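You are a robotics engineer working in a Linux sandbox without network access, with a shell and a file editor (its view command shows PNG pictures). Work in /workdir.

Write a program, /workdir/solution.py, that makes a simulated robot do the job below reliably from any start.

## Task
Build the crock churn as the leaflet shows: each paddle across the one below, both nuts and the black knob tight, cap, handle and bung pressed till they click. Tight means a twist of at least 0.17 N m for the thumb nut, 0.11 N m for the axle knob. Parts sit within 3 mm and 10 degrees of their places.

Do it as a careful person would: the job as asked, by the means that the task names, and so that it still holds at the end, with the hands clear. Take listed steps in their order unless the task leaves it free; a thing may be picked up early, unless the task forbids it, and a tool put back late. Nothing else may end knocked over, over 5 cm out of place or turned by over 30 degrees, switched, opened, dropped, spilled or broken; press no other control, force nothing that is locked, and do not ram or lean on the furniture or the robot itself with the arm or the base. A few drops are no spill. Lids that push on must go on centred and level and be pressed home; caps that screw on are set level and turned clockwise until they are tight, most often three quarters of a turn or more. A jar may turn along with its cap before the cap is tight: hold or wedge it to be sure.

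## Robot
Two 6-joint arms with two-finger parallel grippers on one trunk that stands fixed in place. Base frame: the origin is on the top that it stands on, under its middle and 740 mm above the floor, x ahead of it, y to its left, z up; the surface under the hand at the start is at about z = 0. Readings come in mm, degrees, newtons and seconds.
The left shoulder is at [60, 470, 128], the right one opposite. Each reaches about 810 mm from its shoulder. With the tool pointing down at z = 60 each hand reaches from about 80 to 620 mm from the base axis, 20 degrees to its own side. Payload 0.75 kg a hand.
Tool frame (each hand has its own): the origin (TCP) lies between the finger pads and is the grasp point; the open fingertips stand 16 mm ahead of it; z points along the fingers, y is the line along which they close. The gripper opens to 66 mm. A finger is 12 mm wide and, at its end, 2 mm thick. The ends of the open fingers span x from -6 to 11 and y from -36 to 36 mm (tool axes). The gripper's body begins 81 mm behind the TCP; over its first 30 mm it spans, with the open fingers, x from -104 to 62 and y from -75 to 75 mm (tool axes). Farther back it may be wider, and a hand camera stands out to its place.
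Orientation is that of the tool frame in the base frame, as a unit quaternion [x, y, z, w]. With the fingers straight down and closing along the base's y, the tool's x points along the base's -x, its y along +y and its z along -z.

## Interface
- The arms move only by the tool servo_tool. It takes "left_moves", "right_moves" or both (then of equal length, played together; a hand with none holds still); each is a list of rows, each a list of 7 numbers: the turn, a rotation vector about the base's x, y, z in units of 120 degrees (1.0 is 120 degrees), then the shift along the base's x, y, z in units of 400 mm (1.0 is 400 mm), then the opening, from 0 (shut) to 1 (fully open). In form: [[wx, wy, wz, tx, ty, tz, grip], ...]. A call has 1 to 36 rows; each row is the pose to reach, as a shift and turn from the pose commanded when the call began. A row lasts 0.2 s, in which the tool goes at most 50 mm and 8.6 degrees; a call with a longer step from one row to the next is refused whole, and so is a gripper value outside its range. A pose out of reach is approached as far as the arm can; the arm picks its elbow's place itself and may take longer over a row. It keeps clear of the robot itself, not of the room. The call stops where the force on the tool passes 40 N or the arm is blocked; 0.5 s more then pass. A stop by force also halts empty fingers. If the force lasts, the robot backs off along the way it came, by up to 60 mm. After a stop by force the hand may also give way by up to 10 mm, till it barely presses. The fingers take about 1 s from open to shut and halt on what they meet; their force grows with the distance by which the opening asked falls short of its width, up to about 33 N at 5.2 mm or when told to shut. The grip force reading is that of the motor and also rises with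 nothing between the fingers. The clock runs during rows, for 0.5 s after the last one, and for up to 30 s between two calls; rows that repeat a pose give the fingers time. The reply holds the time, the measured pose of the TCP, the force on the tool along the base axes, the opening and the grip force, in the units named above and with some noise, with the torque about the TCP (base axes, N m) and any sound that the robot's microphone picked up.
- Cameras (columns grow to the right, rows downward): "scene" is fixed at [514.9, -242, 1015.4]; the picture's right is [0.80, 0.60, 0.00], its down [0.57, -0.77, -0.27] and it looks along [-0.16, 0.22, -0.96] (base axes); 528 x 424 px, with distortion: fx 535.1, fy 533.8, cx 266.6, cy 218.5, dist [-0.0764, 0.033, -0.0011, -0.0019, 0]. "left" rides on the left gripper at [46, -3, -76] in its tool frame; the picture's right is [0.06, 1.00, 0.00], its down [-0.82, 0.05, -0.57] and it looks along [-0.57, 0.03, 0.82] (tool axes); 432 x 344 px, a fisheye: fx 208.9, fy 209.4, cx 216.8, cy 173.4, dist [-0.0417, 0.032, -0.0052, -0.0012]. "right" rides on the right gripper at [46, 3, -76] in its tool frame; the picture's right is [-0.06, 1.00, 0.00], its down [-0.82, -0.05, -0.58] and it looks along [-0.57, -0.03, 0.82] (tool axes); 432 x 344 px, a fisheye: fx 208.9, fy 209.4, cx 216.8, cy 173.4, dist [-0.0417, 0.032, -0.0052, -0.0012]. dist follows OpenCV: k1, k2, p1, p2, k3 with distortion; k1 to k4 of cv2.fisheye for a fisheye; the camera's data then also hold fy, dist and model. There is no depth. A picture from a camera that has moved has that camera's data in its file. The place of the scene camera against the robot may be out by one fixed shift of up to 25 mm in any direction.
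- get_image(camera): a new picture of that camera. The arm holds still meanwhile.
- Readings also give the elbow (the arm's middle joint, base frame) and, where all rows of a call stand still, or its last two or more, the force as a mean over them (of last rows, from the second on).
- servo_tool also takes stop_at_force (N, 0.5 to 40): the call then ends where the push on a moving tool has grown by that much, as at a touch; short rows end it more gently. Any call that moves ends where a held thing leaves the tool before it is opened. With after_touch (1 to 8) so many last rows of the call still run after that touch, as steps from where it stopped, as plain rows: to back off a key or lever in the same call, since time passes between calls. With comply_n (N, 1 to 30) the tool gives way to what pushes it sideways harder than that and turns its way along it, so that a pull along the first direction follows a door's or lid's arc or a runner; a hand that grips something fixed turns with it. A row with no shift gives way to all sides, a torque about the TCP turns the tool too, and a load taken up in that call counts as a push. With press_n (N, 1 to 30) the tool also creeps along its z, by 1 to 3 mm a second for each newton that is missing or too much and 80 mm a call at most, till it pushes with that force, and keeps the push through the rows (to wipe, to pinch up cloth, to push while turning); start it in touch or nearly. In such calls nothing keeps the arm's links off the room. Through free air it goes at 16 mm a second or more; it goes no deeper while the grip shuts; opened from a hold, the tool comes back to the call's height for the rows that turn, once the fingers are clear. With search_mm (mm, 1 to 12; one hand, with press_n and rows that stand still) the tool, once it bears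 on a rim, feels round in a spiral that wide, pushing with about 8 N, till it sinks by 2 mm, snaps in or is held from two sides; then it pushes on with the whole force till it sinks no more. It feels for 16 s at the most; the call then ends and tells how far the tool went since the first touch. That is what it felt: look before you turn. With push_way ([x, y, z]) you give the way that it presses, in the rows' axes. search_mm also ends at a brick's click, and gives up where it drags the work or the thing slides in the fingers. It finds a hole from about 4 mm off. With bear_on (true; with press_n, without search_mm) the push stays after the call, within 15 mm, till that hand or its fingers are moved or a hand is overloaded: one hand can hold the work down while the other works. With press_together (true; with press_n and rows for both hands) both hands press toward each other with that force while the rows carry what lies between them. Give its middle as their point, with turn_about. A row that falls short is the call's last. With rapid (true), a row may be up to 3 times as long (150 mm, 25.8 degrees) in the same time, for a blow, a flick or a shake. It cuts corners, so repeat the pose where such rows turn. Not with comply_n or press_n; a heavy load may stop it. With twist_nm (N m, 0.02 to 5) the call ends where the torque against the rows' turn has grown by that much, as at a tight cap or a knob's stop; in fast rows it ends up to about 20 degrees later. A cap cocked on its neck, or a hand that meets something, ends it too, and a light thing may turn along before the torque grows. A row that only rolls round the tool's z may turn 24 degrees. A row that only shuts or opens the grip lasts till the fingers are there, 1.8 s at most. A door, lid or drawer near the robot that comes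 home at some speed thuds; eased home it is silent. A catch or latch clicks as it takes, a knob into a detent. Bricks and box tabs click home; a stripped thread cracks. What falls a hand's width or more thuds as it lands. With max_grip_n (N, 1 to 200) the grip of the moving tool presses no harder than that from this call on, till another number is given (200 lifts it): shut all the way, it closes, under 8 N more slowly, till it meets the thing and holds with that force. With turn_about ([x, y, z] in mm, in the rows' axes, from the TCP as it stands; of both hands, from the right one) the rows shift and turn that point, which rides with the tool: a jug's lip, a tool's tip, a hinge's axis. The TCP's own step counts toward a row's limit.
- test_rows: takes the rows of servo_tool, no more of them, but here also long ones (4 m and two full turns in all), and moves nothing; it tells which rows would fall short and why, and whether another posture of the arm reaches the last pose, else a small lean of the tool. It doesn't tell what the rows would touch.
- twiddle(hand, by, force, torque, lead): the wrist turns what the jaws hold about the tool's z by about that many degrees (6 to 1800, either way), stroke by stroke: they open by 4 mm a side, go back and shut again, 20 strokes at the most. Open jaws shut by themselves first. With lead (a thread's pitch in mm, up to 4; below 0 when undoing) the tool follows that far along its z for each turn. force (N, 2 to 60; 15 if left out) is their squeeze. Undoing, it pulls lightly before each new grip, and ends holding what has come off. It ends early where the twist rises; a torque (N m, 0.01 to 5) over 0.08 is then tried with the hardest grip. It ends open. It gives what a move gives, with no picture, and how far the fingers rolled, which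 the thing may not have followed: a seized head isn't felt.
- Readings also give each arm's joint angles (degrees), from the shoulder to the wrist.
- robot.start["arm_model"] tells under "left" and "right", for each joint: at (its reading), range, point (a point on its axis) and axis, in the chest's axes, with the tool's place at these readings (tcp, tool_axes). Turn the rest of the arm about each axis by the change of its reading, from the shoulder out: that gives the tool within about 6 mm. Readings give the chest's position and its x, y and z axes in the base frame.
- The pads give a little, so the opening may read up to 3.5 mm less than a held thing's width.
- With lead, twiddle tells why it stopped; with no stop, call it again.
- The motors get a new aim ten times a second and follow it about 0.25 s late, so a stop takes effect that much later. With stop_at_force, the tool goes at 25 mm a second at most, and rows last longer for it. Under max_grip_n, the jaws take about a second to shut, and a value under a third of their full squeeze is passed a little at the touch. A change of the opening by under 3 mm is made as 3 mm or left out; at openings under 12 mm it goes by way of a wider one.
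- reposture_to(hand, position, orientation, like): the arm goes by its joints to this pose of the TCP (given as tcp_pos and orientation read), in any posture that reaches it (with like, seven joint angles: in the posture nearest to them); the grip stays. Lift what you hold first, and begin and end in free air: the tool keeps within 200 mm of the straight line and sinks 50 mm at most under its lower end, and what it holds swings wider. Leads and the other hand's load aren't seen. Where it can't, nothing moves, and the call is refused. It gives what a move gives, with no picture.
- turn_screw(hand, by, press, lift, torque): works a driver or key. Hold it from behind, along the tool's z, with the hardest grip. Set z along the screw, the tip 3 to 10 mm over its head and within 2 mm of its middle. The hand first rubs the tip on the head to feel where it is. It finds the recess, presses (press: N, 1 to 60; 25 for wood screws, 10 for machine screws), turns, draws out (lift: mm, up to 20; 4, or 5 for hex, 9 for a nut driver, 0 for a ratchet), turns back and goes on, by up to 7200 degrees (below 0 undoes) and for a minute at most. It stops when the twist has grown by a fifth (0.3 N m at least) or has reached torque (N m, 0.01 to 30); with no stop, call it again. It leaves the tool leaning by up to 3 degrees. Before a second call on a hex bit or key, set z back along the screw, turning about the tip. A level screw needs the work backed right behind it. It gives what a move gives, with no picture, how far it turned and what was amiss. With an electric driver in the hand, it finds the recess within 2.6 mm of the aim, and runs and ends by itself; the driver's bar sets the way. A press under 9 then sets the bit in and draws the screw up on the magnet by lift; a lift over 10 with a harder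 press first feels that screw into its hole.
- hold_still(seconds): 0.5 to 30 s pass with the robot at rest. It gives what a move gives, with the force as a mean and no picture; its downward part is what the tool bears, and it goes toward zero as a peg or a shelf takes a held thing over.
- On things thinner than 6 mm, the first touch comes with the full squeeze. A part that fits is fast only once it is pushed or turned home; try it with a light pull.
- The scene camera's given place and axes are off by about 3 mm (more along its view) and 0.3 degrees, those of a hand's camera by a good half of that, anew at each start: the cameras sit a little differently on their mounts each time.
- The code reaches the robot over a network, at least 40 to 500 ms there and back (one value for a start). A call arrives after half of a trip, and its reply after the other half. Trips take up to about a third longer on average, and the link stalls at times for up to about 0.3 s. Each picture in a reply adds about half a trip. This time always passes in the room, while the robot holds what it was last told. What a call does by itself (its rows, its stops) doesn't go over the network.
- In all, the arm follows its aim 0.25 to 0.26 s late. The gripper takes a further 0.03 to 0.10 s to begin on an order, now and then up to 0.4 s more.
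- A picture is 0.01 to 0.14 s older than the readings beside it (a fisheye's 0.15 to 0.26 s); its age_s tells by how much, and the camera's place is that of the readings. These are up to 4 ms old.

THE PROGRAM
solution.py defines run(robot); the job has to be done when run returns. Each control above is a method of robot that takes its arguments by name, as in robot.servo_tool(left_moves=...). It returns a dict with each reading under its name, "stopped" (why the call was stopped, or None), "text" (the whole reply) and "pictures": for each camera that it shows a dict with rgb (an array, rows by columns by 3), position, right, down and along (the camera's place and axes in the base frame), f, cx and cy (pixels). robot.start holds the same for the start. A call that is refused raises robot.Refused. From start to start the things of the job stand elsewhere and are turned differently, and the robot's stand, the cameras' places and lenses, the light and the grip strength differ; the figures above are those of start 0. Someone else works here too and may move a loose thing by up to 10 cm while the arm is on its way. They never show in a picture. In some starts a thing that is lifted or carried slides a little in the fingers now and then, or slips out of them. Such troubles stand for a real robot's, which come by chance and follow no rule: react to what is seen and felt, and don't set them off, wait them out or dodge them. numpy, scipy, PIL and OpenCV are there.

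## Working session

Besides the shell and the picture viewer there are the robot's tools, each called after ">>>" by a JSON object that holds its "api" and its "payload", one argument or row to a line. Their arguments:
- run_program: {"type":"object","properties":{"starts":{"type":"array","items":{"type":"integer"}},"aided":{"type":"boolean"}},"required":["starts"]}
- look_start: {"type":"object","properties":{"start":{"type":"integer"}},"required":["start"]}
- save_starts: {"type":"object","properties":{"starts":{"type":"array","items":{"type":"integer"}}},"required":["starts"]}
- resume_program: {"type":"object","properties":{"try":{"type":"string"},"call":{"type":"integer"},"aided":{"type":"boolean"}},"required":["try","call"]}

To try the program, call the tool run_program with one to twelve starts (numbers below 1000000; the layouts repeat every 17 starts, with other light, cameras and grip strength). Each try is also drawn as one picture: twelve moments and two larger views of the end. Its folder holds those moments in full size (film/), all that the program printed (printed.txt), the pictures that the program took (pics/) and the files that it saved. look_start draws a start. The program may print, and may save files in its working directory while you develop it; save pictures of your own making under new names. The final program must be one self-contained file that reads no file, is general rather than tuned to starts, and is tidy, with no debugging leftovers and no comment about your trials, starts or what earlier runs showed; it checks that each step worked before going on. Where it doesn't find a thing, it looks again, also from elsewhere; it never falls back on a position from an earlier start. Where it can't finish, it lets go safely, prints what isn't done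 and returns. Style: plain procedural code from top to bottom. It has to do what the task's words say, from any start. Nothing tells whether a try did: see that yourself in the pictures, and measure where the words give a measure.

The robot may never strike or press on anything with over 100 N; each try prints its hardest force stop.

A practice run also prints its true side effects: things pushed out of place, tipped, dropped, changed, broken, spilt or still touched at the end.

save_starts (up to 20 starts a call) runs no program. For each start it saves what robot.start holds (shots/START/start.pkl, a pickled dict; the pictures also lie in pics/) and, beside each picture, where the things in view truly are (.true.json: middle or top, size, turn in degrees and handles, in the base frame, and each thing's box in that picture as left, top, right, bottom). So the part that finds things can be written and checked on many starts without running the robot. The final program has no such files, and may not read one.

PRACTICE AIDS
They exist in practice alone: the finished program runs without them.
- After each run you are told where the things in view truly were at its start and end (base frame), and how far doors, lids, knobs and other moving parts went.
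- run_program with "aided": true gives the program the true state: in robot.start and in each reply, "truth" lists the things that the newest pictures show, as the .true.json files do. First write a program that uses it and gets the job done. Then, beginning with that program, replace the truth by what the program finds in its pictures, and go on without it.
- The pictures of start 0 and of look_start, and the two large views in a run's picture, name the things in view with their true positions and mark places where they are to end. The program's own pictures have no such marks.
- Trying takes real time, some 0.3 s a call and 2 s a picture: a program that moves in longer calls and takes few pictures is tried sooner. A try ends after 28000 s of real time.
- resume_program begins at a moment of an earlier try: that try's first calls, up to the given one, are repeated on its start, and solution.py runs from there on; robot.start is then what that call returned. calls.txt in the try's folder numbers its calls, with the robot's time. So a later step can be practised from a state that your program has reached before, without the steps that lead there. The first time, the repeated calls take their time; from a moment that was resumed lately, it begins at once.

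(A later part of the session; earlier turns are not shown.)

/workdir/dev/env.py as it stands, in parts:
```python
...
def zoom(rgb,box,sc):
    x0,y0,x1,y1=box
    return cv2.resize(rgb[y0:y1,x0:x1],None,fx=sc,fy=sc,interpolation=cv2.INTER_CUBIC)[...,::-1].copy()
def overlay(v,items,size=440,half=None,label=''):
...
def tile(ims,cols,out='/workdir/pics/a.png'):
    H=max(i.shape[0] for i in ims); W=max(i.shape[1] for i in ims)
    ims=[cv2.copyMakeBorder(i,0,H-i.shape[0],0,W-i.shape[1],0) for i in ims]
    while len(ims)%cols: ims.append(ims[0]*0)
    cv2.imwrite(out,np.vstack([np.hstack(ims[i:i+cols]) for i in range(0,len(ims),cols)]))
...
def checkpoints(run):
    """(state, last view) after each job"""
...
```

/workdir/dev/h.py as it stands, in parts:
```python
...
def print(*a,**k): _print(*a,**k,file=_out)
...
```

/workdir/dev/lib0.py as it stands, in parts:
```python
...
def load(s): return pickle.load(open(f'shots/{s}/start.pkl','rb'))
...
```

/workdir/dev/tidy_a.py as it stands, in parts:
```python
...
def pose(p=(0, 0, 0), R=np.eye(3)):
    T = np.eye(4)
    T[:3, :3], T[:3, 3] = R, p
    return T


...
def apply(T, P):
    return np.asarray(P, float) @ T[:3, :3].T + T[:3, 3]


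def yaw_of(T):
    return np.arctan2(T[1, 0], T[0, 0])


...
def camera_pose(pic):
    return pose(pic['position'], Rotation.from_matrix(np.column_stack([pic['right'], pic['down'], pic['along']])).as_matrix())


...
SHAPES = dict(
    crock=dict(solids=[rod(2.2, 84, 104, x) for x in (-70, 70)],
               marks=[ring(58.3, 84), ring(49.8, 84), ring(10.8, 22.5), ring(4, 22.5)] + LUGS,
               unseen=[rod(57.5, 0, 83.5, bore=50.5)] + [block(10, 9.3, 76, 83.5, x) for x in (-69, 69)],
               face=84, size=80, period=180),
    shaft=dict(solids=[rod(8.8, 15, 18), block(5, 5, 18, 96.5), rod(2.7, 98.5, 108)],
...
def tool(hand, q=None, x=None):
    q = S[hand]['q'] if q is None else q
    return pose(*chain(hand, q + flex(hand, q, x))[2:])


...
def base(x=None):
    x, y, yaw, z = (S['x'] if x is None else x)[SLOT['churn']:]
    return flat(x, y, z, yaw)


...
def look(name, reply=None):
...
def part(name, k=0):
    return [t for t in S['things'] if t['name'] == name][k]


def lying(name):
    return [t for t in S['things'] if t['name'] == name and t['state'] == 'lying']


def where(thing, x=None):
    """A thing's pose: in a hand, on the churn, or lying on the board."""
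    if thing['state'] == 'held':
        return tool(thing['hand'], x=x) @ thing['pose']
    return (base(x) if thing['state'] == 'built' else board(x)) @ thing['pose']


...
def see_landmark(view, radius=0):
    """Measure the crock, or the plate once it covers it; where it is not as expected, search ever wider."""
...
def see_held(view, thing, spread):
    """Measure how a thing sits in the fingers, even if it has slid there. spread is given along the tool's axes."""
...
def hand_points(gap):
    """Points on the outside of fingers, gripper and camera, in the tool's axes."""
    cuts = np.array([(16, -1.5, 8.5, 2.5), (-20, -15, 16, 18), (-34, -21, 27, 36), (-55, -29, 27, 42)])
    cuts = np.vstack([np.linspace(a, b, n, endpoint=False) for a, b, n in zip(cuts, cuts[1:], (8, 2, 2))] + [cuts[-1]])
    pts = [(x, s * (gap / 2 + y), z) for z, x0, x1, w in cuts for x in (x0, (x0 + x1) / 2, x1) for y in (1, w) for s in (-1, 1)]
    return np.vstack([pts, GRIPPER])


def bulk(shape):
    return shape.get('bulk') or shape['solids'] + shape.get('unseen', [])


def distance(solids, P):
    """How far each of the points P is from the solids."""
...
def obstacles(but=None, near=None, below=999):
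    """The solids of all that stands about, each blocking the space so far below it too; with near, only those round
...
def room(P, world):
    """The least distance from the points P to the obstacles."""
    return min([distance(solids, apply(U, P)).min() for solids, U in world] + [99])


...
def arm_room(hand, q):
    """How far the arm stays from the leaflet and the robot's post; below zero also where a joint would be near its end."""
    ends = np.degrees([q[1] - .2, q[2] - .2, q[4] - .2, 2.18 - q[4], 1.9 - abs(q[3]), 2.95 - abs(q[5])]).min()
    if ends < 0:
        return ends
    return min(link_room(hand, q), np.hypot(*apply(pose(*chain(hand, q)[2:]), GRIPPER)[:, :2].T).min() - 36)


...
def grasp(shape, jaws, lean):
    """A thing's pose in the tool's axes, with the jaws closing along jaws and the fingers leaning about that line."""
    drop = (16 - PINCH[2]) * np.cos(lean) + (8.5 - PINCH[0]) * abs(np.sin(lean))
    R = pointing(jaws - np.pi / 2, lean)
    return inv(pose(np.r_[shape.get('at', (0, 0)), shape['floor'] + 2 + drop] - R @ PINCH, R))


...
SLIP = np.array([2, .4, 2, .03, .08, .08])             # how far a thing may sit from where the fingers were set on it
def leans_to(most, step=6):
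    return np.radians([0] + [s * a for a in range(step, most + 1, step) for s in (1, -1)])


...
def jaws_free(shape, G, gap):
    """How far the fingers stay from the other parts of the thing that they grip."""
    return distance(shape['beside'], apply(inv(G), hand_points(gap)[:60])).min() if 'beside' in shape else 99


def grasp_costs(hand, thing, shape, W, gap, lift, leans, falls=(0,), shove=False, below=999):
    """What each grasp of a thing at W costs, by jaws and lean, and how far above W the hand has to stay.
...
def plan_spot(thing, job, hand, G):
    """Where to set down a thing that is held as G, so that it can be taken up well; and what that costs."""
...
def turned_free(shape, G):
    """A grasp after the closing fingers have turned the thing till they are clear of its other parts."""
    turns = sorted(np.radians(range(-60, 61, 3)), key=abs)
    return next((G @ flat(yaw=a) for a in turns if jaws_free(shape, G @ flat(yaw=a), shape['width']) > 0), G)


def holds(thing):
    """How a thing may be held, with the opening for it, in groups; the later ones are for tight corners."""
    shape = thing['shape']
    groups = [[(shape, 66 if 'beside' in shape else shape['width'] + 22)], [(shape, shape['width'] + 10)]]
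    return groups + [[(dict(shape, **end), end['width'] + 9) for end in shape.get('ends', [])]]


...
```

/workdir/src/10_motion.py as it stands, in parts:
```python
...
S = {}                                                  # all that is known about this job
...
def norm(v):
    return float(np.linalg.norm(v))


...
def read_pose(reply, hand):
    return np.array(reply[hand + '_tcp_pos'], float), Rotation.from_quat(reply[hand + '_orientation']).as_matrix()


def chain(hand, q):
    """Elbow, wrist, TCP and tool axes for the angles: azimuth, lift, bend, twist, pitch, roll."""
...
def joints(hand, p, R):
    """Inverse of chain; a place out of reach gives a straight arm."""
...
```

```bash
cd /workdir; ./show 037_start254 20 200 175 | grep -v "travel .* miss" | head -60; echo; grep "plan_way\|find_ground\|get_bear\|survey\|TROUBLE" runs/037_start259/trace.txt | cut -c1-420; echo; grep "plan_way.*paddle\|get_bear" runs/034_start242/trace.txt runs/032_start225/trace.txt | cut -c1-200; cat runs/036_start254/pics/069_right.json
```

```text
  24.7 #10 calibrate left 0.79 [-0.1  0.1  0.   2.2  1.2 -2.  -0.   0.   0. ]
  24.7 #10 see_landmark 0.92 [323.8 -51.9 135.3  10. ]
  36.6 #15 calibrate right 0.75 [ 0.1 -0.4 -0.3  0.5  1.2  0.7  0.3 -0.3 -0. ]
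  36.6 #15 see_landmark 0.92 [317.2 -56.6 135.2   9.4]
  36.6 #15 get_bearings board [1.2 -39.7 0.0 | tilt 0.0 0.0 yaw -180.0] leaflet [-16.3 232.2 -10.0 | tilt 0.0 0.0 yaw -0.4]
----- 0 shaft
  42.5 #18 see_landmark 0.92 [317.2 -56.6 135.2   9.4]
  73.7 #37 survey cpu 40 plate 0.76 [-241, 30, 12, 0] wheel 0.76 [269, 27, 0, 2] paddle 0.90 [-307, -85, 0, 180] paddle 0.90 [-181, -86, 0, 180] paddle 0.88 [-307, -147, 0, 18
  73.7 #37 plan_way shaft right cost 33 
 113.6 #41 see_lying shaft True 0.51 [142.6 51.8 0.0 | tilt 0.0 0.0 yaw 169.5]
 113.6 #41 plan_way shaft right cost 34 
 117.5 #43 see_lying shaft True 0.78 [146.3 50.0 0.0 | tilt 0.0 0.0 yaw 177.1]
 121.8 #45 dip h 35.0 at 36.6 err 1.52 -1.47 -> tool [145.0 48.6 130.7 | tilt 2.0 -2.9 yaw 87.1] Fz -3 
 121.8 #45 settle askew [ 0.2 -0.3 -0. ]
 121.8 #46 see_lying shaft True 0.81 [146.0 49.5 0.0 | tilt 0.0 0.0 yaw 179.7]
 121.8 #46 settle askew [ 0.1 -0.1 -0. ]
 125.2 #47 dip h 0.0 at 1.3 err 0.47 0.06 -> tool [146.1 47.3 95.3 | tilt 0.2 -0.0 yaw 89.7] Fz -2 
 126.3 #48 set_jaws 0.0 -> 9.2 
 128.4 #49 go right miss [ 0.5  0.3 -2.9] F [2.5, 7.8, -1.6] [146.1 50.2 25.8 | tilt 0.3 -0.5 yaw 179.8] 
 128.4 #50 see_held shaft 0.71 [ 2.36 -0.77 95.63] rot [ -0.5  -0.5 -90.5] gap 9.2
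 132.3 #52 see_held shaft 0.66 [ 2.82 -0.82 95.7 ] rot [ -0.4  -0.6 -91. ] gap 9.2
 132.3 #52 see_landmark 0.78 [317.4 -56.1 135.3   9.4]
 137.9 #54 dip h 8.0 at 9.8 err 1.10 -1.14 -> [-0.7 -0.7 31.8 | tilt -0.2 0.9 yaw 179.8] Fz -0 
 137.9 #54 settle askew [ 0.2 -0.   0. ]
 137.9 #55 see_held shaft 0.61 [ 2.5  -1.21 95.62] rot [ -0.5  -0.8 -89.3] gap 9.2
 137.9 #55 see_landmark 0.71 [317.4 -56.5 135.1   8.7]
 137.9 #55 settle askew [-0.1  0.1  0. ]
 141.1 #56 dip h -7.0 at -4.8 err -0.49 0.09 -> [-0.2 0.6 17.2 | tilt 0.3 -0.4 yaw -179.8] Fz 1 
 141.1 #56 touch shaft 0 0 -> 9.2 (entry 14.0)
 143.2 #57 go right miss [-0.  -0.1  2.4] F [5.7, 8.5, 6.7] [-0.2 0.5 7.4 | tilt 0.3 -0.4 yaw -179.9] 
 144.3 #58 set_jaws 18.0 -> 18.2 
 146.4 #59 go right miss [-0.2  1.4  0.2] F [2.0, 1.2, -1.6]  
 148.4 #61 see_landmark 0.72 [317.2 -56.6 135.    8.7]
 148.4 #61 see_built shaft 0.73 [0.2 -0.4 7.7 | tilt -0.1 0.1 yaw -176.1]
 148.4 #61 check shaft None TRUTH 
----- 1 paddle
 148.4 #61 plan_way paddle right cost 98 relay gap 66
 155.4 #63 see_lying paddle True 0.82 [-180.2 -85.2 0.0 | tilt 0.0 0.0 yaw 180.0]
 159.8 #65 dip h 15.4 at 16.2 err -0.85 0.34 -> tool [-180.1 -88.0 36.0 | tilt -12.7 -14.5 yaw 44.6] Fz 2 
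 159.8 #65 settle askew [ 0.1  0.2 -0. ]
 159.8 #66 see_lying paddle True 0.79 [-180.6 -85.0 0.0 | tilt 0.0 0.0 yaw 179.9]
 159.8 #66 settle askew [ 0.   0.2 -0. ]
 162.5 #67 dip h 0.0 at -0.6 err 0.46 -0.20 -> tool [-179.9 -83.9 19.2 | tilt -12.8 -12.5 yaw 45.1] Fz 1 
 164.1 #68 set_jaws 0.0 -> 22.9 
 166.3 #69 go right miss [ 0.8  0.9 -3.4] F [2.4, 4.6, -3.3] [-180.1 -84.4 27.2 | tilt -0.5 -0.2 yaw 179.8] 
 166.3 #70 see_held paddle 0.72 [ 5.35  0.05 18.67] rot [  17.1    0.6 -136.4] gap 22.9
 172.2 #72 see_held paddle 0.70 [ 5.67  0.16 18.19] rot [  17.9    1.  -136.8] gap 22.9
 174.6 #73 go right miss [-1.2 -2.2  0.7] F [-2.5, -1.8, -0.2] [-194.4 26.2 26.7 | tilt 0.3 0.3 yaw -104.8] 
 176.8 #74 go right miss [-0.7 -2.1  2.5] F [-2.5, -0.6, 2.1] [-193.8 26.2 21.5 | tilt -0.1 0.5 yaw -105.3] 
 177.9 #75 set_jaws 38.0 -> 37.8 
 180.2 #76 go right miss [-0.7 -1.8  1.7] F [1.5, 0.3, -2.4]  
 180.2 #76 plan_way paddle right cost 50 
 183.8 #78 see_lying paddle True 0.72 [-193.4 26.3 22.0 | tilt 0.0 0.0 yaw -105.0]
 188.1 #80 dip h 15.4 at 14.5 err -0.71 0.67 -> tool [-195.3 21.1 54.5 | tilt -0.3 -1.9 yaw 52.5] Fz 0 
 188.1 #80 settle askew [-0.1 -0.1  0. ]
 188.1 #81 see_lying paddle True 0.82 [-193.8 26.1 22.0 | tilt 0.0 0.0 yaw -105.1]
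 188.1 #81 settle askew [-0.1 -0.   0. ]
 190.7 #82 dip h 0.0 at -0.3 err 1.06 -0.60 -> tool [-195.1 25.3 39.6 | tilt -0.1 0.5 yaw 52.6] Fz -0 
 192.0 #83 set_jaws 0.0 -> 22.5 
 194.4 #84 go right miss [ 0.9 -1.1  1.1] F [-1.2, -1.9, -3.5] [-193.5 24.0 53.5 | tilt -0.2 0.6 yaw -105.5] 

  12.0 #7 find_ground True board [1.1 -40.0 0.0 | tilt 0.0 0.0 yaw -179.9] leaflet [-18.1 233.4 -10.0 | tilt 0.0 0.0 yaw -3.7]
  40.0 #15 get_bearings board [1.0 -40.0 0.0 | tilt 0.0 0.0 yaw -179.9] leaflet [-18.1 233.4 -10.0 | tilt 0.0 0.0 yaw -3.7]
  75.4 #37 survey cpu 45 plate 0.77 [-237, 30, 12, 0] wheel 0.72 [271, 25, 0, 1] paddle 0.89 [-303, -85, 0, 180] paddle 0.88 [-178, -85, 0, 180] paddle 0.88 [-303, -147, 0, 180] paddle 0.85 [-179, -144, 0, 179] shaft 0.60 [146, 49, 0, -180] nut 0.78 [144, -141, 0, -180] nut 0.75 [206, -141, 0, -180] handle 0.73 [330, -143, 0, -180] cap 0.63 [206, -71, 0, -180] pinion 0.61 [145, -71, 0, -180] knob 0.75 [271, -144, 0, 
  75.4 #37 plan_way shaft right cost 33 
 144.7 #59 plan_way paddle right cost 97 relay gap 66
 174.3 #74 plan_way paddle right cost 50 
 212.0 #95 plan_way paddle right cost 131 relay gap 66
 243.3 #110 plan_way paddle right cost 42 
 277.8 #130 plan_way paddle right cost 99 relay gap 66
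 310.5 #146 plan_way paddle right cost 36 
 346.6 #167 plan_way paddle right cost 165 relay gap 66
 380.3 #183 plan_way paddle right cost 34 

runs/034_start242/trace.txt:  36.5 #15 get_bearings board [-1.1 -39.3 0.0 | tilt 0.0 0.0 yaw 179.9] leaflet [-17.7 234.2 -10.0 | tilt 0.0 0.0 yaw -4.0]
runs/034_start242/trace.txt: 143.8 #60 plan_way paddle right cost 98 relay gap 66
runs/034_start242/trace.txt: 174.8 #75 plan_way paddle right cost 51 
runs/034_start242/trace.txt: 213.5 #96 plan_way paddle right cost 132 relay gap 66
runs/034_start242/trace.txt: 245.6 #111 plan_way paddle right cost 43 
runs/034_start242/trace.txt: 296.1 #139 plan_way paddle right cost 42 
runs/034_start242/trace.txt: 333.8 #160 plan_way paddle right cost 101 relay gap 66
runs/034_start242/trace.txt: 367.9 #176 plan_way paddle right cost 37 
runs/034_start242/trace.txt: 410.9 #199 plan_way paddle right cost 168 relay gap 66
runs/034_start242/trace.txt: 444.9 #214 plan_way paddle right cost 34 
runs/032_start225/trace.txt:  37.2 #15 get_bearings board [-0.9 -39.4 0.0 | tilt 0.0 0.0 yaw 179.9] leaflet [-17.3 233.1 -10.0 | tilt 0.0 0.0 yaw -4.0]
runs/032_start225/trace.txt: 152.1 #60 plan_way paddle right cost 95 relay gap 66
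runs/032_start225/trace.txt: 187.0 #77 plan_way paddle right cost 52 
runs/032_start225/trace.txt: 234.1 #100 plan_way paddle right cost 126 relay gap 66
runs/032_start225/trace.txt: 267.7 #115 plan_way paddle right cost 45 
runs/032_start225/trace.txt: 305.4 #135 plan_way paddle right cost 93 relay gap 66
runs/032_start225/trace.txt: 340.6 #151 plan_way paddle right cost 36 
runs/032_start225/trace.txt: 381.6 #172 plan_way paddle right cost 156 relay gap 66
runs/032_start225/trace.txt: 418.1 #188 plan_way paddle right cost 34 
{"position": [283.3, -87.0, 228.5], "right": [-0.6503, 0.7597, -0.0044], "down": [0.5806, 0.5008, 0.6419], "along": [0.4899, 0.4149, -0.7667], "f": 208.9, "cx": 216.8, "cy": 173.4, "fy": 209.4, "dist": [-0.0417, 0.032, -0.0052, -0.0012], "model": "fisheye", "age_s": 0.177}
```

View /workdir/runs/036_start259/film.png

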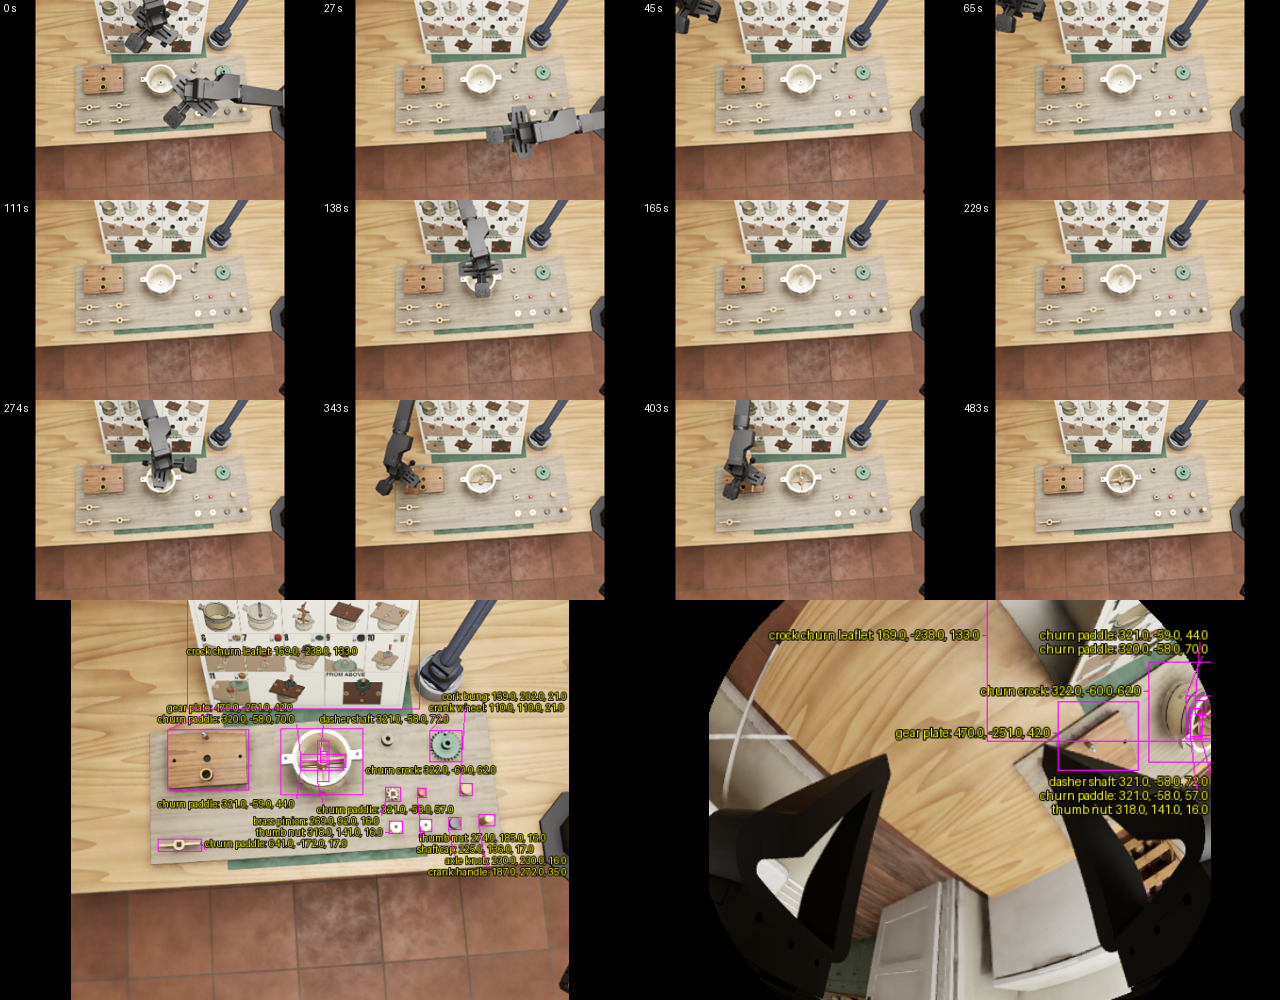

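```bash
cd /workdir; cat > /tmp/t4.py <<'E'
exec(open('/workdir/dev/env.py').read())
for i,(name,view) in enumerate(checkpoints('037_start259')):
    if i==3: break
job=S['todo'][0]; thing=lying('paddle')[0]; W0=thing['pose'].copy(); print(where(thing)[:3,3], S['right']['shoulder'],S['right']['links'])
out=np.r_[(where(thing)[:2,3]-S['right']['shoulder'][:2]),0]; print('dist',norm(out)); out/=norm(out)
leans=leans_to(54,3)
for d in (-4,0,3,6,10,15,20,30):
    thing['pose']=pose(out*d)@W0
    for gi,group in enumerate(holds(thing)):
        for shape,gap in group:
            take=grasp_costs('right',thing,shape,where(thing),gap,45,leans,shove=True)[0]
            i,j=np.unravel_index(take.argmin(),take.shape)
            s='d %d group %d gap %.0f n %d'%(d,gi,gap,np.isfinite(take).sum())
            if np.isfinite(take[i,j]):
                G=grasp(shape,np.radians(shape['jaws'][i]),leans[j]); cost,spot=plan_spot(thing,job,'right',turned_free(shape,G))
                T=where(thing)@inv(G); q=joints('right',T[:3,3],T[:3,:3])
                s+=' take %.0f jaws %.0f lean %.0f q %s spot %.0f'%(take[i,j],shape['jaws'][i],np.degrees(leans[j]),np.degrees(q).round(),cost)
            print(s,flush=True)
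E
python /tmp/t4.py
```

```text
[ 634.08 -173.9     9.87] [  60.  -470.1  128.1] (305.91850221913677, 299.98423291899866, 199.73464897207992)
dist 645.9919029277589Traceback (most recent call last):
  File "/tmp/t4.py", line 15, in <module>
    G=grasp(shape,np.radians(shape['jaws'][i]),leans[j]); cost,spot=plan_spot(thing,job,'right',turned_free(shape,G))
                                                                    ~~~~~~~~~^^^^^^^^^^^^^^^^^^^^^^^^^^^^^^^^^^^^^^^^
  File "/workdir/src/60_grasp.py", line 95, in plan_spot
    for p in free_spots(thing, job, hand):
             ~~~~~~~~~~^^^^^^^^^^^^^^^^^^
  File "/workdir/src/60_grasp.py", line 85, in free_spots
    for k in np.argsort(np.maximum(arm_length(job, grid), 500) + np.maximum(far, 540) - np.minimum(free, 40)):
                                   ~~~~~~~~~~^^^^^^^^^^^
  File "/workdir/src/60_grasp.py", line 77, in arm_length
    return np.min([np.linalg.norm(P - S[h]['shoulder'], axis=-1) + 999 * np.isinf(job['costs'][h][0].min()) for h in HANDS], 0)
                                                                                  ~~~~~~~~~~~~^^^
KeyError: 'left'
```

```bash
cd /workdir; grep -v servo_tool runs/036_start259/calls.txt | awk '{printf "%s:%s ",$1,$2}' | cut -c1-1500; echo; ls runs/036_start259/pics/*.png | xargs -n1 basename | tr '\n' ' '; python - <<'E'
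import pickle
L=pickle.load(open('/workdir/runs/037_start259/log.pkl','rb'))
m=L[0][2]['arm_model']['right']; print(m['range'],m['at'])
E
```

```text
1:0.9 4:7.0 7:12.1 10:29.9 15:41.5 18:47.3 20:50.6 22:53.0 24:55.8 26:58.1 28:61.2 33:71.5 35:74.5 37:77.2 41:116.8 44:120.0 50:131.3 52:135.2 55:140.8 61:150.6 63:157.1 68:165.5 70:168.9 72:171.3 74:174.2 76:176.6 78:179.8 83:189.8 85:193.0 87:195.7 91:234.3 94:238.3 98:244.6 100:249.3 106:260.0 109:264.3 113:270.1 115:274.4 118:278.8 126:297.3 128:305.3 131:309.5 137:318.4 139:324.8 145:337.0 148:341.2 152:346.8 154:350.4 157:354.5 163:368.4 165:375.5 168:379.5 172:385.5 174:391.3 180:403.6 183:408.0 187:413.9 190:419.4 193:423.6 199:437.1 208:458.1 213:469.4 

000_left.png 000_right.png 000_scene.png 009_scene.png 013_left.png 020_right.png 024_scene.png 026_right.png 029_right.png 031_right.png 034_right.png 036_right.png 043_left.png 045_left.png 048_left.png 054_right.png 057_right.png 065_right.png 067_right.png 071_right.png 078_right.png 081_right.png 087_scene.png 089_right.png 091_right.png 093_right.png 096_right.png 098_right.png 104_left.png 106_left.png 108_left.png 113_right.png 116_right.png 121_right.png 123_right.png 130_right.png 133_right.png 137_right.png 140_right.png 143_right.png 152_right.png 154_right.png 158_right.png 164_right.png 167_right.png 173_right.png 176_right.png 181_right.png 183_right.png 186_right.png 193_right.png 195_right.png 198_right.png 203_right.png 205_right.png 212_right.png 215_right.png 219_right.png 222_right.png 225_right.png 232_right.png 242_left.png 247_right.png [[-175.0, 175.0], [-104.0, 70.0], [0.0, 0.0], [2.0, 178.0], [-175.0, 175.0], [-105.0, 126.0], [-175.0, 175.0]] [59.76, 6.38, 0.0, 77.9, 0.15, 96.81, 59.39]
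```

```bash
cd /workdir; sed -i 's/^leans=leans_to(54,3)/leans=leans_to(54,3); plan_direct(thing,where(thing),job)/' /tmp/t4.py; python /tmp/t4.py
```

```text
[ 634.08 -173.9     9.87] [  60.  -470.1  128.1] (305.91850221913677, 299.98423291899866, 199.73464897207992)
dist 645.9919029277589
d -4 group 0 gap 66 n 11 take 98 jaws 142 lean 45 q [ 33.  37.  66. -44.  26.  60.] spot 56
d -4 group 1 gap 34 n 0
d -4 group 2 gap 15 n 0
d -4 group 2 gap 15 n 0
d 0 group 0 gap 66 n 8 take 108 jaws 142 lean 48 q [ 33.  37.  67. -53.  24.  69.] spot 58
d 0 group 1 gap 34 n 0
d 0 group 2 gap 15 n 0
d 0 group 2 gap 15 n 0
d 3 group 0 gap 66 n 4 take 117 jaws 142 lean 51 q [ 34.  37.  68. -64.  23.  79.] spot 59
d 3 group 1 gap 34 n 0
d 3 group 2 gap 15 n 0
d 3 group 2 gap 15 n 0
d 6 group 0 gap 66 n 3 take 133 jaws 142 lean 54 q [ 34.  36.  70. -75.  22.  90.] spot 60
d 6 group 1 gap 34 n 0
d 6 group 2 gap 15 n 0
d 6 group 2 gap 15 n 0
d 10 group 0 gap 66 n 2 take 186 jaws 142 lean 54 q [ 34.  36.  68. -74.  22.  89.] spot 60
d 10 group 1 gap 34 n 0
d 10 group 2 gap 15 n 0
d 10 group 2 gap 15 n 0
d 15 group 0 gap 66 n 0
d 15 group 1 gap 34 n 0
d 15 group 2 gap 15 n 0
d 15 group 2 gap 15 n 0
d 20 group 0 gap 66 n 0
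d 20 group 1 gap 34 n 0
d 20 group 2 gap 15 n 0
d 20 group 2 gap 15 n 0
d 30 group 0 gap 66 n 0
d 30 group 1 gap 34 n 0
d 30 group 2 gap 15 n 0
d 30 group 2 gap 15 n 0
```

```bash
cd /workdir; cat > /tmp/t5.py <<'E'
exec(open('/workdir/dev/env.py').read())
for i,(name,view) in enumerate(checkpoints('037_start259')):
    if i==3: break
job=S['todo'][0]; thing=lying('paddle')[0]; W=where(thing); shape=thing['shape']; hand='right'
print('flex x',np.degrees(S['x'][9:18]).round(2))
def parts(q):
    elbow, wrist = chain(hand, q)[:2]
    shoulder, tilt = S[hand]['shoulder'], q[1] + .197
    knee = shoulder + 300 * np.array([np.cos(tilt) * np.cos(q[0]), np.cos(tilt) * np.sin(q[0]), np.sin(tilt)])
    side = 35 * np.array([-np.sin(q[0]), np.cos(q[0]), 0])
    U=inv(where(part('leaflet')))
    a=np.vstack([np.linspace(shoulder, knee, 31)[10:] + i * side for i in (-1, 0, 1)]); b=np.linspace(elbow, wrist, 16)
    da=distance(bulk(SHAPES['leaflet']),apply(U,a)); db=distance(bulk(SHAPES['leaflet']),apply(U,b))
    return 'upper %.0f at %s fore %.0f at %s'%(da.min()-29,apply(U,a)[da.argmin()].round(),db.min()-29,apply(U,b)[db.argmin()].round())
pts=hand_points(66)
for jaws in (135,142.5,150,157.5,165,315,322.5,330):
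  for lean in (36,42,48,54,60,66,-36,-42):
    G=grasp(shape,np.radians(jaws),np.radians(lean)); T=W@inv(G); q=joints(hand,T[:3,3],T[:3,:3])
    if q[2]<.3: continue
    print(jaws,lean,np.degrees(q).round(),'free %.1f low %.1f'%(jaws_free(shape,G,66),apply(inv(G),pts)[:,2].min()),'room %.0f'%room(apply(T,pts),obstacles(thing,W)),'arm %.0f'%arm_room(hand,q),parts(q))
E
python /tmp/t5.py
```

```text
flex x [-0.26  0.28  0.38  0.44  1.52 -1.45 -0.01  0.16  0.03]
135 36 [ 33.  32.  52. -28.  43.  50.] free 11.0 low 2.0 room 32 arm -12 upper -13 at [-91.  74. 273.] fore 57 at [-140.  -27.  292.]
135 42 [ 34.  34.  58. -40.  36.  61.] free 10.5 low 2.0 room 21 arm -5 upper -6 at [-87.  79. 278.] fore 57 at [-135.  -22.  300.]
135 48 [ 35.  35.  63. -55.  32.  76.] free 10.3 low 2.0 room 13 arm -1 upper -2 at [-84.  82. 280.] fore 57 at [-130.  -19.  304.]
135 54 [ 36.  35.  68. -73.  30.  94.] free 10.3 low 2.0 room 11 arm 0 upper -1 at [-82.  83. 281.] fore 58 at [-126.  -19.  306.]
135 60 [ 37.  35.  71. -90.  32. 111.] free 10.4 low -2.1 room 11 arm -1 upper -2 at [-80.  82. 280.] fore 58 at [-122.  -21.  304.]
135 66 [  38.   34.   73. -104.   36.  125.] free 10.7 low -12.9 room 9 arm -5 upper -6 at [-79.  72. 284.] fore 59 at [-119.  -24.  299.]
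142.5 36 [ 32.  34.  55. -23.  38.  39.] free 6.6 low 2.0 room 30 arm -6 upper -7 at [-94.  78. 277.] fore 56 at [-146.  -21.  299.]
142.5 42 [ 33.  36.  62. -35.  30.  51.] free 5.9 low 2.0 room 19 arm 1 upper 0 at [-91.  83. 282.] fore 56 at [-142.  -16.  308.]
142.5 48 [ 33.  37.  67. -53.  24.  69.] free 5.6 low 2.0 room 9 arm 5 upper 4 at [-89.  86. 285.] fore 56 at [-138.  -13.  313.]
142.5 54 [ 34.  37.  71. -77.  22.  93.] free 5.6 low 2.0 room 6 arm 7 upper 6 at [-87.  87. 286.] fore 56 at [-135.  -12.  314.]
142.5 60 [  35.   37.   75. -101.   24.  117.] free 5.8 low -2.1 room 6 arm 5 upper 4 at [-85.  86. 285.] fore 56 at [-132.  -14.  312.]
142.5 66 [  35.   36.   78. -118.   29.  134.] free 6.1 low -12.9 room 7 arm -10 upper 1 at [-84.  84. 282.] fore 57 at [-130.  -17.  307.]
150 36 [ 30.  35.  57. -16.  34.  26.] free 3.0 low 2.0 room 29 arm -2 upper -3 at [-98.  80. 280.] fore 55 at [-152.  -16.  304.]
150 42 [ 31.  37.  64. -26.  25.  36.] free 1.6 low 2.0 room 17 arm 5 upper 4 at [-95.  86. 285.] fore 54 at [-149.  -10.  313.]
150 48 [ 31.  38.  69. -46.  17.  56.] free 0.8 low 2.0 room 6 arm 10 upper 9 at [-93.  89. 288.] fore 53 at [-146.   -7.  318.]
150 54 [ 32.  39.  74. -83.  14.  93.] free 0.8 low 2.0 room 2 arm 11 upper 10 at [-92.  90. 289.] fore 54 at [-144.   -6.  319.]
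150 60 [  32.   38.   78. -118.   17.  128.] free 1.0 low -2.1 room 2 arm -9 upper 9 at [-91.  89. 288.] fore 54 at [-142.   -8.  318.]
150 66 [  32.   37.   81. -137.   24.  147.] free 1.3 low -12.9 room 3 arm -28 upper 5 at [-91.  86. 286.] fore 55 at [-141.  -12.  313.]
157.5 36 [28. 36. 58. -7. 32. 11.] free -0.3 low 2.0 room 26 arm -0 upper -1 at [-102.   82.  282.] fore 53 at [-159.  -13.  307.]
157.5 42 [ 29.  38.  65. -12.  21.  16.] free -0.5 low 2.0 room 17 arm 8 upper 6 at [-100.   87.  287.] fore 52 at [-157.   -7.  316.]
157.5 48 [ 29.  39.  71. -26.  12.  30.] free -0.4 low 2.0 room 6 arm 12 upper 11 at [-99.  91. 290.] fore 51 at [-155.   -3.  321.]
157.5 54 [ 29.  39.  76. -89.   6.  93.] free -1.5 low 2.0 room 1 arm -6 upper 12 at [-98.  92. 291.] fore 51 at [-154.   -2.  322.]
157.5 60 [  29.   39.   79. -148.   12.  152.] free -1.7 low -2.1 room 1 arm -39 upper 11 at [-98.  91. 290.] fore 52 at [-153.   -3.  321.]
157.5 66 [  29.   38.   82. -161.   21.  165.] free -2.0 low -12.9 room 2 arm -52 upper 7 at [-98.  88. 287.] fore 53 at [-154.   -7.  316.]
165 36 [27. 36. 58.  3. 31. -5.] free -1.9 low 2.0 room 25 arm 0 upper -1 at [-106.   82.  282.] fore 51 at [-166.  -11.  307.]
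165 42 [27. 38. 65.  6. 21. -8.] free -1.6 low 2.0 room 17 arm 8 upper 7 at [-105.   88.  287.] fore 50 at [-165.   -4.  316.]
165 48 [ 27.  39.  71.  13.  10. -15.] free -1.2 low 2.0 room 6 arm -1 upper 11 at [-104.   91.  290.] fore 49 at [-164.   -0.  321.]
165 54 [ 26.  40.  76.  94.   3. -96.] free -1.0 low 2.0 room 2 arm -9 upper 13 at [-104.   92.  291.] fore 49 at [-164.    1.  323.]
165 60 [  26.   39.   80.  164.   11. -166.] free -1.1 low -2.1 room 2 arm -56 upper 11 at [-105.   91.  290.] fore 49 at [-165.   -0.  321.]
165 66 [  26.   38.   82.  171.   20. -173.] free -1.5 low -12.9 room 3 arm -62 upper 7 at [-106.   88.  288.] fore 50 at [-166.   -3.  317.]
315 -36 [  33.   33.   53.  -29.   42. -129.] free 10.3 low 3.2 room -1 arm -10 upper -11 at [-90.  75. 274.] fore 57 at [-139.  -26.  294.]
315 -42 [  35.   34.   59.  -41.   36. -118.] free 9.9 low 3.3 room -11 arm -4 upper -5 at [-87.  80. 279.] fore 57 at [-134.  -21.  301.]
322.5 -36 [  32.   34.   57.  -24.   37. -140.] free 5.8 low 3.2 room -1 arm -4 upper -5 at [-93.  79. 279.] fore 56 at [-145.  -20.  301.]
322.5 -42 [  33.   36.   63.  -36.   29. -128.] free 5.2 low 3.3 room -15 arm 2 upper 1 at [-90.  84. 283.] fore 56 at [-141.  -15.  309.]
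330 -36 [  30.   36.   59.  -17.   33. -153.] free 2.2 low 3.2 room -0 arm -0 upper -1 at [-97.  82. 282.] fore 54 at [-151.  -15.  307.]
330 -42 [  31.   37.   65.  -27.   24. -142.] free 0.7 low 3.3 room -15 arm 7 upper 6 at [-95.  87. 286.] fore 54 at [-148.   -9.  314.]
```

```bash
cd /workdir; cat >> dev/env.py <<'E'
def loadpic(f):
    d=json.load(open(f[:-4]+'.json')); d['rgb']=cv2.imread(f)[...,::-1].copy(); return d
E
cat > /tmp/t6.py <<'E'
exec(open('/workdir/dev/env.py').read())
for i,(name,view) in enumerate(checkpoints('037_start254')): break
mount=S['right']['mount']
L=pickle.load(open('runs/037_start254/log.pkl','rb')); st=L[0][2]
given=inv(pose(*read_pose(st,'right')))@camera_pose(st['pictures']['right'])
fs=[f for f in sorted(glob.glob('runs/036_start254/pics/*_right.png')) if int(f.split('/')[-1][:3])>=63]
thing=dict(name='shaft',shape=SHAPES['shaft'],hand='right',state='held',pose=grasp(SHAPES['shaft'],np.pi,0))
thing['pose']=[G for G in (grasp(SHAPES['shaft'],a,0) for a in (0,np.pi/2,np.pi))][0]
def G_(T): 
    D=T@np.diag([1,-1,-1,1]); return '%s rot %s'%(T[:3,3].round(2),np.degrees(np.r_[D[:2,2],yaw_of(D)]).round(1))
ims=[]; S['things']=[t for t in S['things'] if t['name']!='shaft']
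for k,f in enumerate(fs):
    pic=loadpic(f); Tt=camera_pose(pic)@inv(given); q=joints('right',Tt[:3,3],Tt[:3,:3])
    S['right'].update(q=q,gap=9.2,held=thing); v=look('right',dict(pictures=dict(right=pic)))
    s=see_held(v,thing,SLIP if k==0 else SLIP/2); l=see_landmark(v,20) if k else 0
    W=inv(base())@where(thing)
    print(f[-13:-10],'%.2f'%s,G_(thing['pose']),'land %.2f'%l,S['x'][24:28].round(1),'foot',W[:3,3].round(1),'tilt',np.degrees(W[:2,2]).round(1))
    if k in(0,1,2,3,4,8,12,14,20,22): ims.append(overlay(v,[(SHAPES['shaft'],inv(mount)@thing['pose'])],340,52,f[-13:-10]))
tile(ims,5)
E
python /tmp/t6.py
```

```text
063 0.57 [-26.02   2.18  87.95] rot [-21.4   1.3  90.5] land 0.00 [317.2 -56.6   2.4   8.7] foot [145.8  21.3  34.6] tilt [-1.3 21.2]
066 0.54 [-25.82   2.29  88.16] rot [-21.2   1.3  91.4] land 0.77 [317.1 -56.7   2.4   8.5] foot [ -0.9 -29.9 120.6] tilt [-0.1 22. ]
069 0.55 [-26.15   2.56  88.  ] rot [-21.4   1.5  91.2] land 0.67 [317.3 -56.6   2.4   8.2] foot [  1.3 -35.8  58.8] tilt [-0.7 24.7]
076 0.47 [-26.5    2.58  87.94] rot [-21.8   1.5  91.3] land 0.71 [317.3 -56.7   2.4   8.2] foot [  1.7 -39.   54.1] tilt [-0.6 25.9]
087 0.54 [-24.98   3.48  82.87] rot [-23.2   2.4  89.5] land 0.70 [317.4 -56.6   2.4   8.1] foot [  2.3 -34.5  59. ] tilt [-1.4 27.3]
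097 0.47 [-24.06   3.1   83.17] rot [-22.6   2.1  89.5] land 0.72 [317.3 -56.7   2.4   8.3] foot [  1.3 -36.2  59.7] tilt [-0.9 28.2]
108 0.45 [-23.78   3.01  83.19] rot [-22.6   2.   89.7] land 0.70 [317.2 -56.8   2.4   8.4] foot [  1.2 -35.6  59.8] tilt [-0.8 28.4]
119 0.51 [-27.72   2.82  81.48] rot [-24.6   1.9  89.8] land 0.71 [317.1 -57.    2.4   8.8] foot [  1.1 -40.4  62.6] tilt [-0.8 31.1]
129 0.46 [-27.68   2.79  81.64] rot [-24.5   1.9  89.7] land 0.73 [317.1 -57.2   2.4   8.9] foot [  0.6 -41.2  63. ] tilt [-0.2 31.7]
139 0.50 [-27.68   2.33  81.63] rot [-24.6   1.6  90. ] land 0.71 [317.1 -57.2   2.4   8.9] foot [ -0.1 -39.9  62.5] tilt [ 0.  31.2]
149 0.50 [-27.92   2.34  81.49] rot [-24.7   1.7  89.8] land 0.72 [317.2 -57.3   2.4   9. ] foot [ -0.  -39.6  62.8] tilt [-0.  31.7]
163 0.46 [-27.72   2.33  81.7 ] rot [-24.5   1.7  89.6] land 0.79 [317.3 -57.3   2.4   9.3] foot [ -1.3 -30.5 125.6] tilt [ 0.5 28.8]
166 0.50 [-29.3    1.84  80.94] rot [-25.3   1.3  90. ] land 0.74 [317.3 -57.2   2.4   9.1] foot [  1.  -45.4  63.5] tilt [ 0.3 32.1]
169 0.51 [11.46  0.18 92.19] rot [ 2.9  0.  92.1] land 0.74 [317.3 -57.2   2.4   9. ] foot [ 0.9 -3.1 46.6] tilt [0.5 4.1]
175 0.47 [12.48 -0.51 92.2 ] rot [ 3.5 -0.5 92.8] land 0.73 [317.4 -57.2   2.4   8.9] foot [ 0.6 -2.4 46.4] tilt [0.8 4. ]
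178 0.49 [12.6  -1.01 92.44] rot [ 3.7 -0.9 93.2] land 0.74 [317.4 -57.2   2.4   8.9] foot [ 0.1 -2.2 46.2] tilt [1.3 4.1]
182 0.48 [11.01 -0.27 92.94] rot [ 2.9 -0.4 94. ] land 0.74 [317.4 -57.2   2.4   8.8] foot [ 0.  -2.  45.8] tilt [1.1 4.3]
185 0.48 [ 7.93 -0.18 92.6 ] rot [ 2.  -0.3 94. ] land 0.74 [317.5 -57.3   2.4   8.7] foot [ 0.1 -2.5 46.5] tilt [1.  4.8]
188 0.50 [ 7.54 -0.37 92.76] rot [ 1.5 -0.5 95. ] land 0.74 [317.4 -57.4   2.4   8.7] foot [-0.3 -2.6 46.2] tilt [1.4 5.2]
191 0.47 [ 5.94 -0.36 92.24] rot [ 0.7 -0.5 95.7] land 0.71 [317.5 -57.6   2.4   8.6] foot [-0.5 -2.2 46.7] tilt [1.5 5.6]
197 0.58 [-31.21  -0.89  84.92] rot [-25.3  -0.9  95.8] land 0.75 [317.6 -57.7   2.4   8.3] foot [ -3.6 -38.9  57.2] tilt [ 3.2 29.3]
206 0.49 [-31.48  -1.1   84.99] rot [-25.6  -1.   96. ] land 0.75 [317.8 -57.6   2.4   8.5] foot [ -3.1 -34.9 128.4] tilt [ 3.  26.5]
209 0.52 [-29.93  -1.28  85.79] rot [-24.6  -1.2  96.4] land 0.72 [317.8 -57.6   2.4   8.4] foot [ -3.7 -34.3  55.2] tilt [ 2.9 26.9]
212 0.52 [-29.85  -1.05  85.9 ] rot [-24.5  -1.   96.1] land 0.69 [317.8 -57.6   2.4   8.4] foot [ -3.8 -36.2  55. ] tilt [ 2.9 26.9]
215 0.52 [-29.93  -0.88  86.02] rot [-24.5  -0.8  95.9] land 0.70 [317.8 -57.6   2.4   8.3] foot [ -4.  -35.4  54.8] tilt [ 3.  26.7]
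219 0.50 [-29.9   -0.95  86.11] rot [-24.5  -0.9  96. ] land 0.71 [317.8 -57.6   2.4   8.3] foot [ -3.6 -35.5  54.8] tilt [ 2.9 26.9]
224 0.46 [-30.85  -0.69  85.57] rot [-25.   -0.7  95.6] land 0.73 [317.8 -57.6   2.4   8.3] foot [ -4.9 -38.9  57. ] tilt [ 3.3 29.3]
227 0.51 [-30.91  -0.39  85.6 ] rot [-25.   -0.4  94.9] land 0.75 [317.9 -57.5   2.4   8.2] foot [ -5.  -37.3  56.6] tilt [ 2.9 28.9]
231 0.50 [-31.18  -1.09  85.24] rot [-25.2  -0.9  95.7] land 0.70 [317.9 -57.5   2.4   8.2] foot [ -4.4 -39.   57.1] tilt [ 2.9 29.2]
238 0.53 [-34.58  -2.75  85.38] rot [-24.7  -1.9  97.4] land 0.26 [317.9 -57.5   2.4   8.2] foot [150.5  32.   35. ] tilt [-4.4  8.7]
```

View /workdir/pics/a.png

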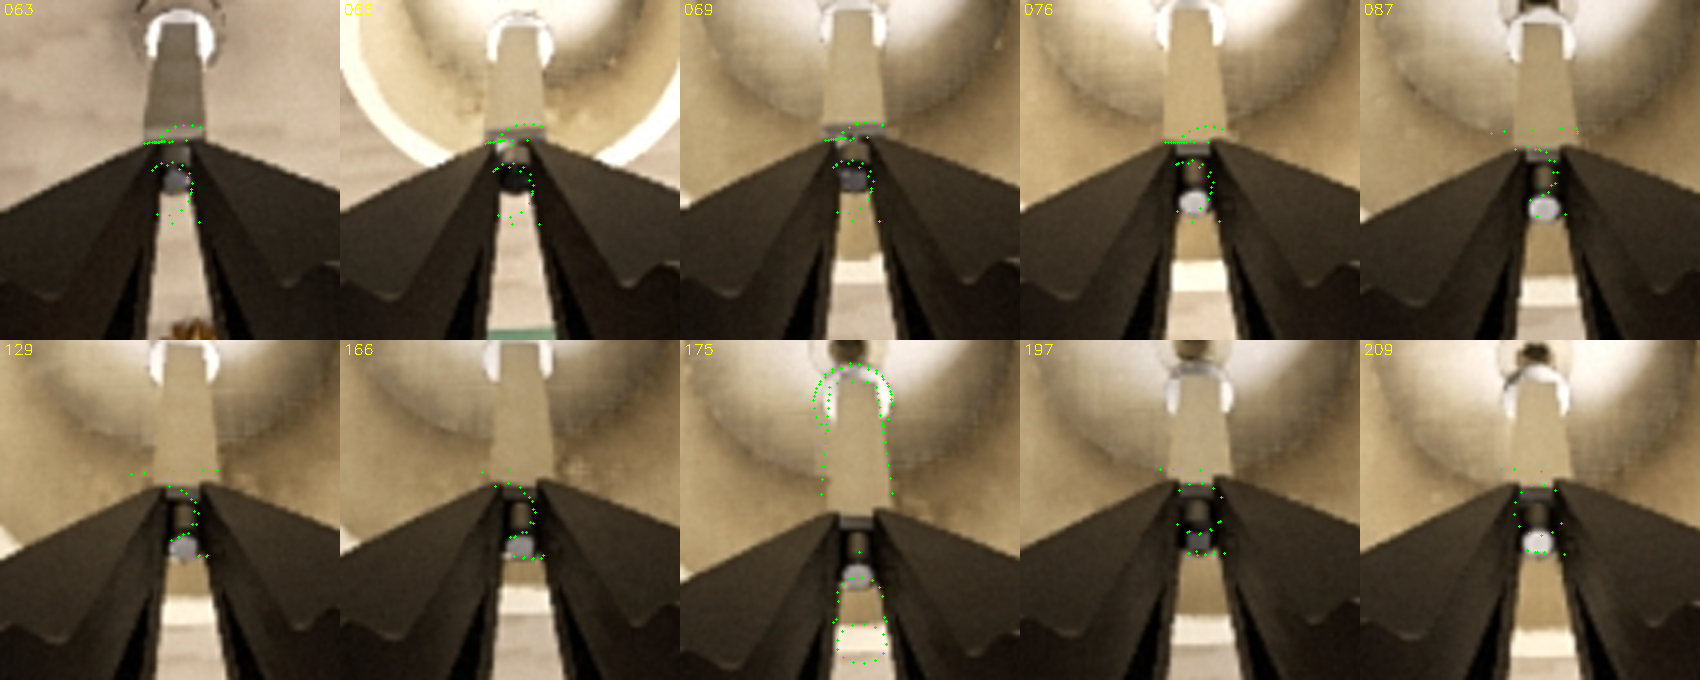

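```bash
cd /workdir; cat > /tmp/t7.py <<'E'
exec(open('/workdir/dev/env.py').read())
for i,(name,view) in enumerate(checkpoints('037_start254')): break
mount=S['right']['mount']
L=pickle.load(open('runs/037_start254/log.pkl','rb')); st=L[0][2]
given=inv(pose(*read_pose(st,'right')))@camera_pose(st['pictures']['right'])
ims=[]
for run,n in (('036',5),('037',6)):
    fs=[f for f in sorted(glob.glob('runs/%s_start254/pics/*_right.png'%run)) if int(f.split('/')[-1][:3])>=50][:n]
    for f in fs:
        pic=loadpic(f); Tt=camera_pose(pic)@inv(given); q=joints('right',Tt[:3,3],Tt[:3,:3]); T=inv(base())@tool('right',q)
        print(run,f[-13:-10],'read',Tt[:3,3].round(1),'tool in churn',T[:3,3].round(1),np.degrees(T[:2,2]).round(1),np.degrees(yaw_of(T)).round())
        im=zoom(pic['rgb'],(156,45,276,205),2.4); cv2.putText(im,run+' '+f[-13:-10],(3,14),0,.5,(0,255,255),1); ims.append(im)
    if run=='036': ims.append(ims[0]*0)
tile(ims,6)
E
python /tmp/t7.py; sed -n 38,62p runs/036_start254/calls.txt | tr '\n' ';'
```

```text
036 054 read [190.4  20.3 152.5] tool in churn [145.2  38.1 140.7] [ 0. -0.] 96.0
036 057 read [183.6  11.7 144.8] tool in churn [143.9  48.9 133.1] [ 2.3 -2.8] 90.0
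036 063 read [185.3  13.1 134.4] tool in churn [143.7  46.9 122.7] [-0.1  0.3] 90.0
036 066 read [323.2 -55.9 220.3] tool in churn [ -1.8  -2.7 208.6] [-0.9 -0.8] 89.0
036 069 read [323.8 -53.7 156.7] tool in churn [ -0.7  -4.4 145. ] [-0.3 -3.5] 89.0
037 054 read [181.9  22.7 152.4] tool in churn [152.9  42.5 140.6] [-0.1  0.1] 149.0
037 056 read [184.3  10.9 151.4] tool in churn [142.9  49.1 139.7] [-0.3  0.3] 80.0
037 060 read [183.4  11.9 142.3] tool in churn [144.2  48.9 130.6] [ 1.8 -2.9] 87.0
037 065 read [183.7  14.  133. ] tool in churn [145.4  47.4 121.3] [-0.3  0.6] 90.0
037 067 read [323.7 -54.9 217.5] tool in churn [ -1.4  -3.7 205.9] [0.5 1. ] 90.0
037 071 read [323.1 -55.4 139. ] tool in churn [ -1.4  -2.6 127.4] [ 0.7 -0.4] 89.0
38 108.2 s servo_tool;39 111.3 s servo_tool;40 114.2 s servo_tool;41 114.4 s get_image;42 116.3 s servo_tool;43 118.0 s servo_tool;44 118.2 s get_image;45 121.5 s servo_tool;46 123.0 s servo_tool;47 124.3 s servo_tool;48 126.4 s servo_tool;49 126.6 s get_image;50 130.3 s servo_tool;51 130.5 s get_image;52 133.8 s servo_tool;53 136.7 s servo_tool;54 136.9 s get_image;55 139.5 s servo_tool;56 142.4 s servo_tool;57 145.3 s servo_tool;58 147.4 s servo_tool;59 147.6 s get_image;60 149.2 s servo_tool;61 151.7 s servo_tool;62 153.3 s servo_tool;
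```

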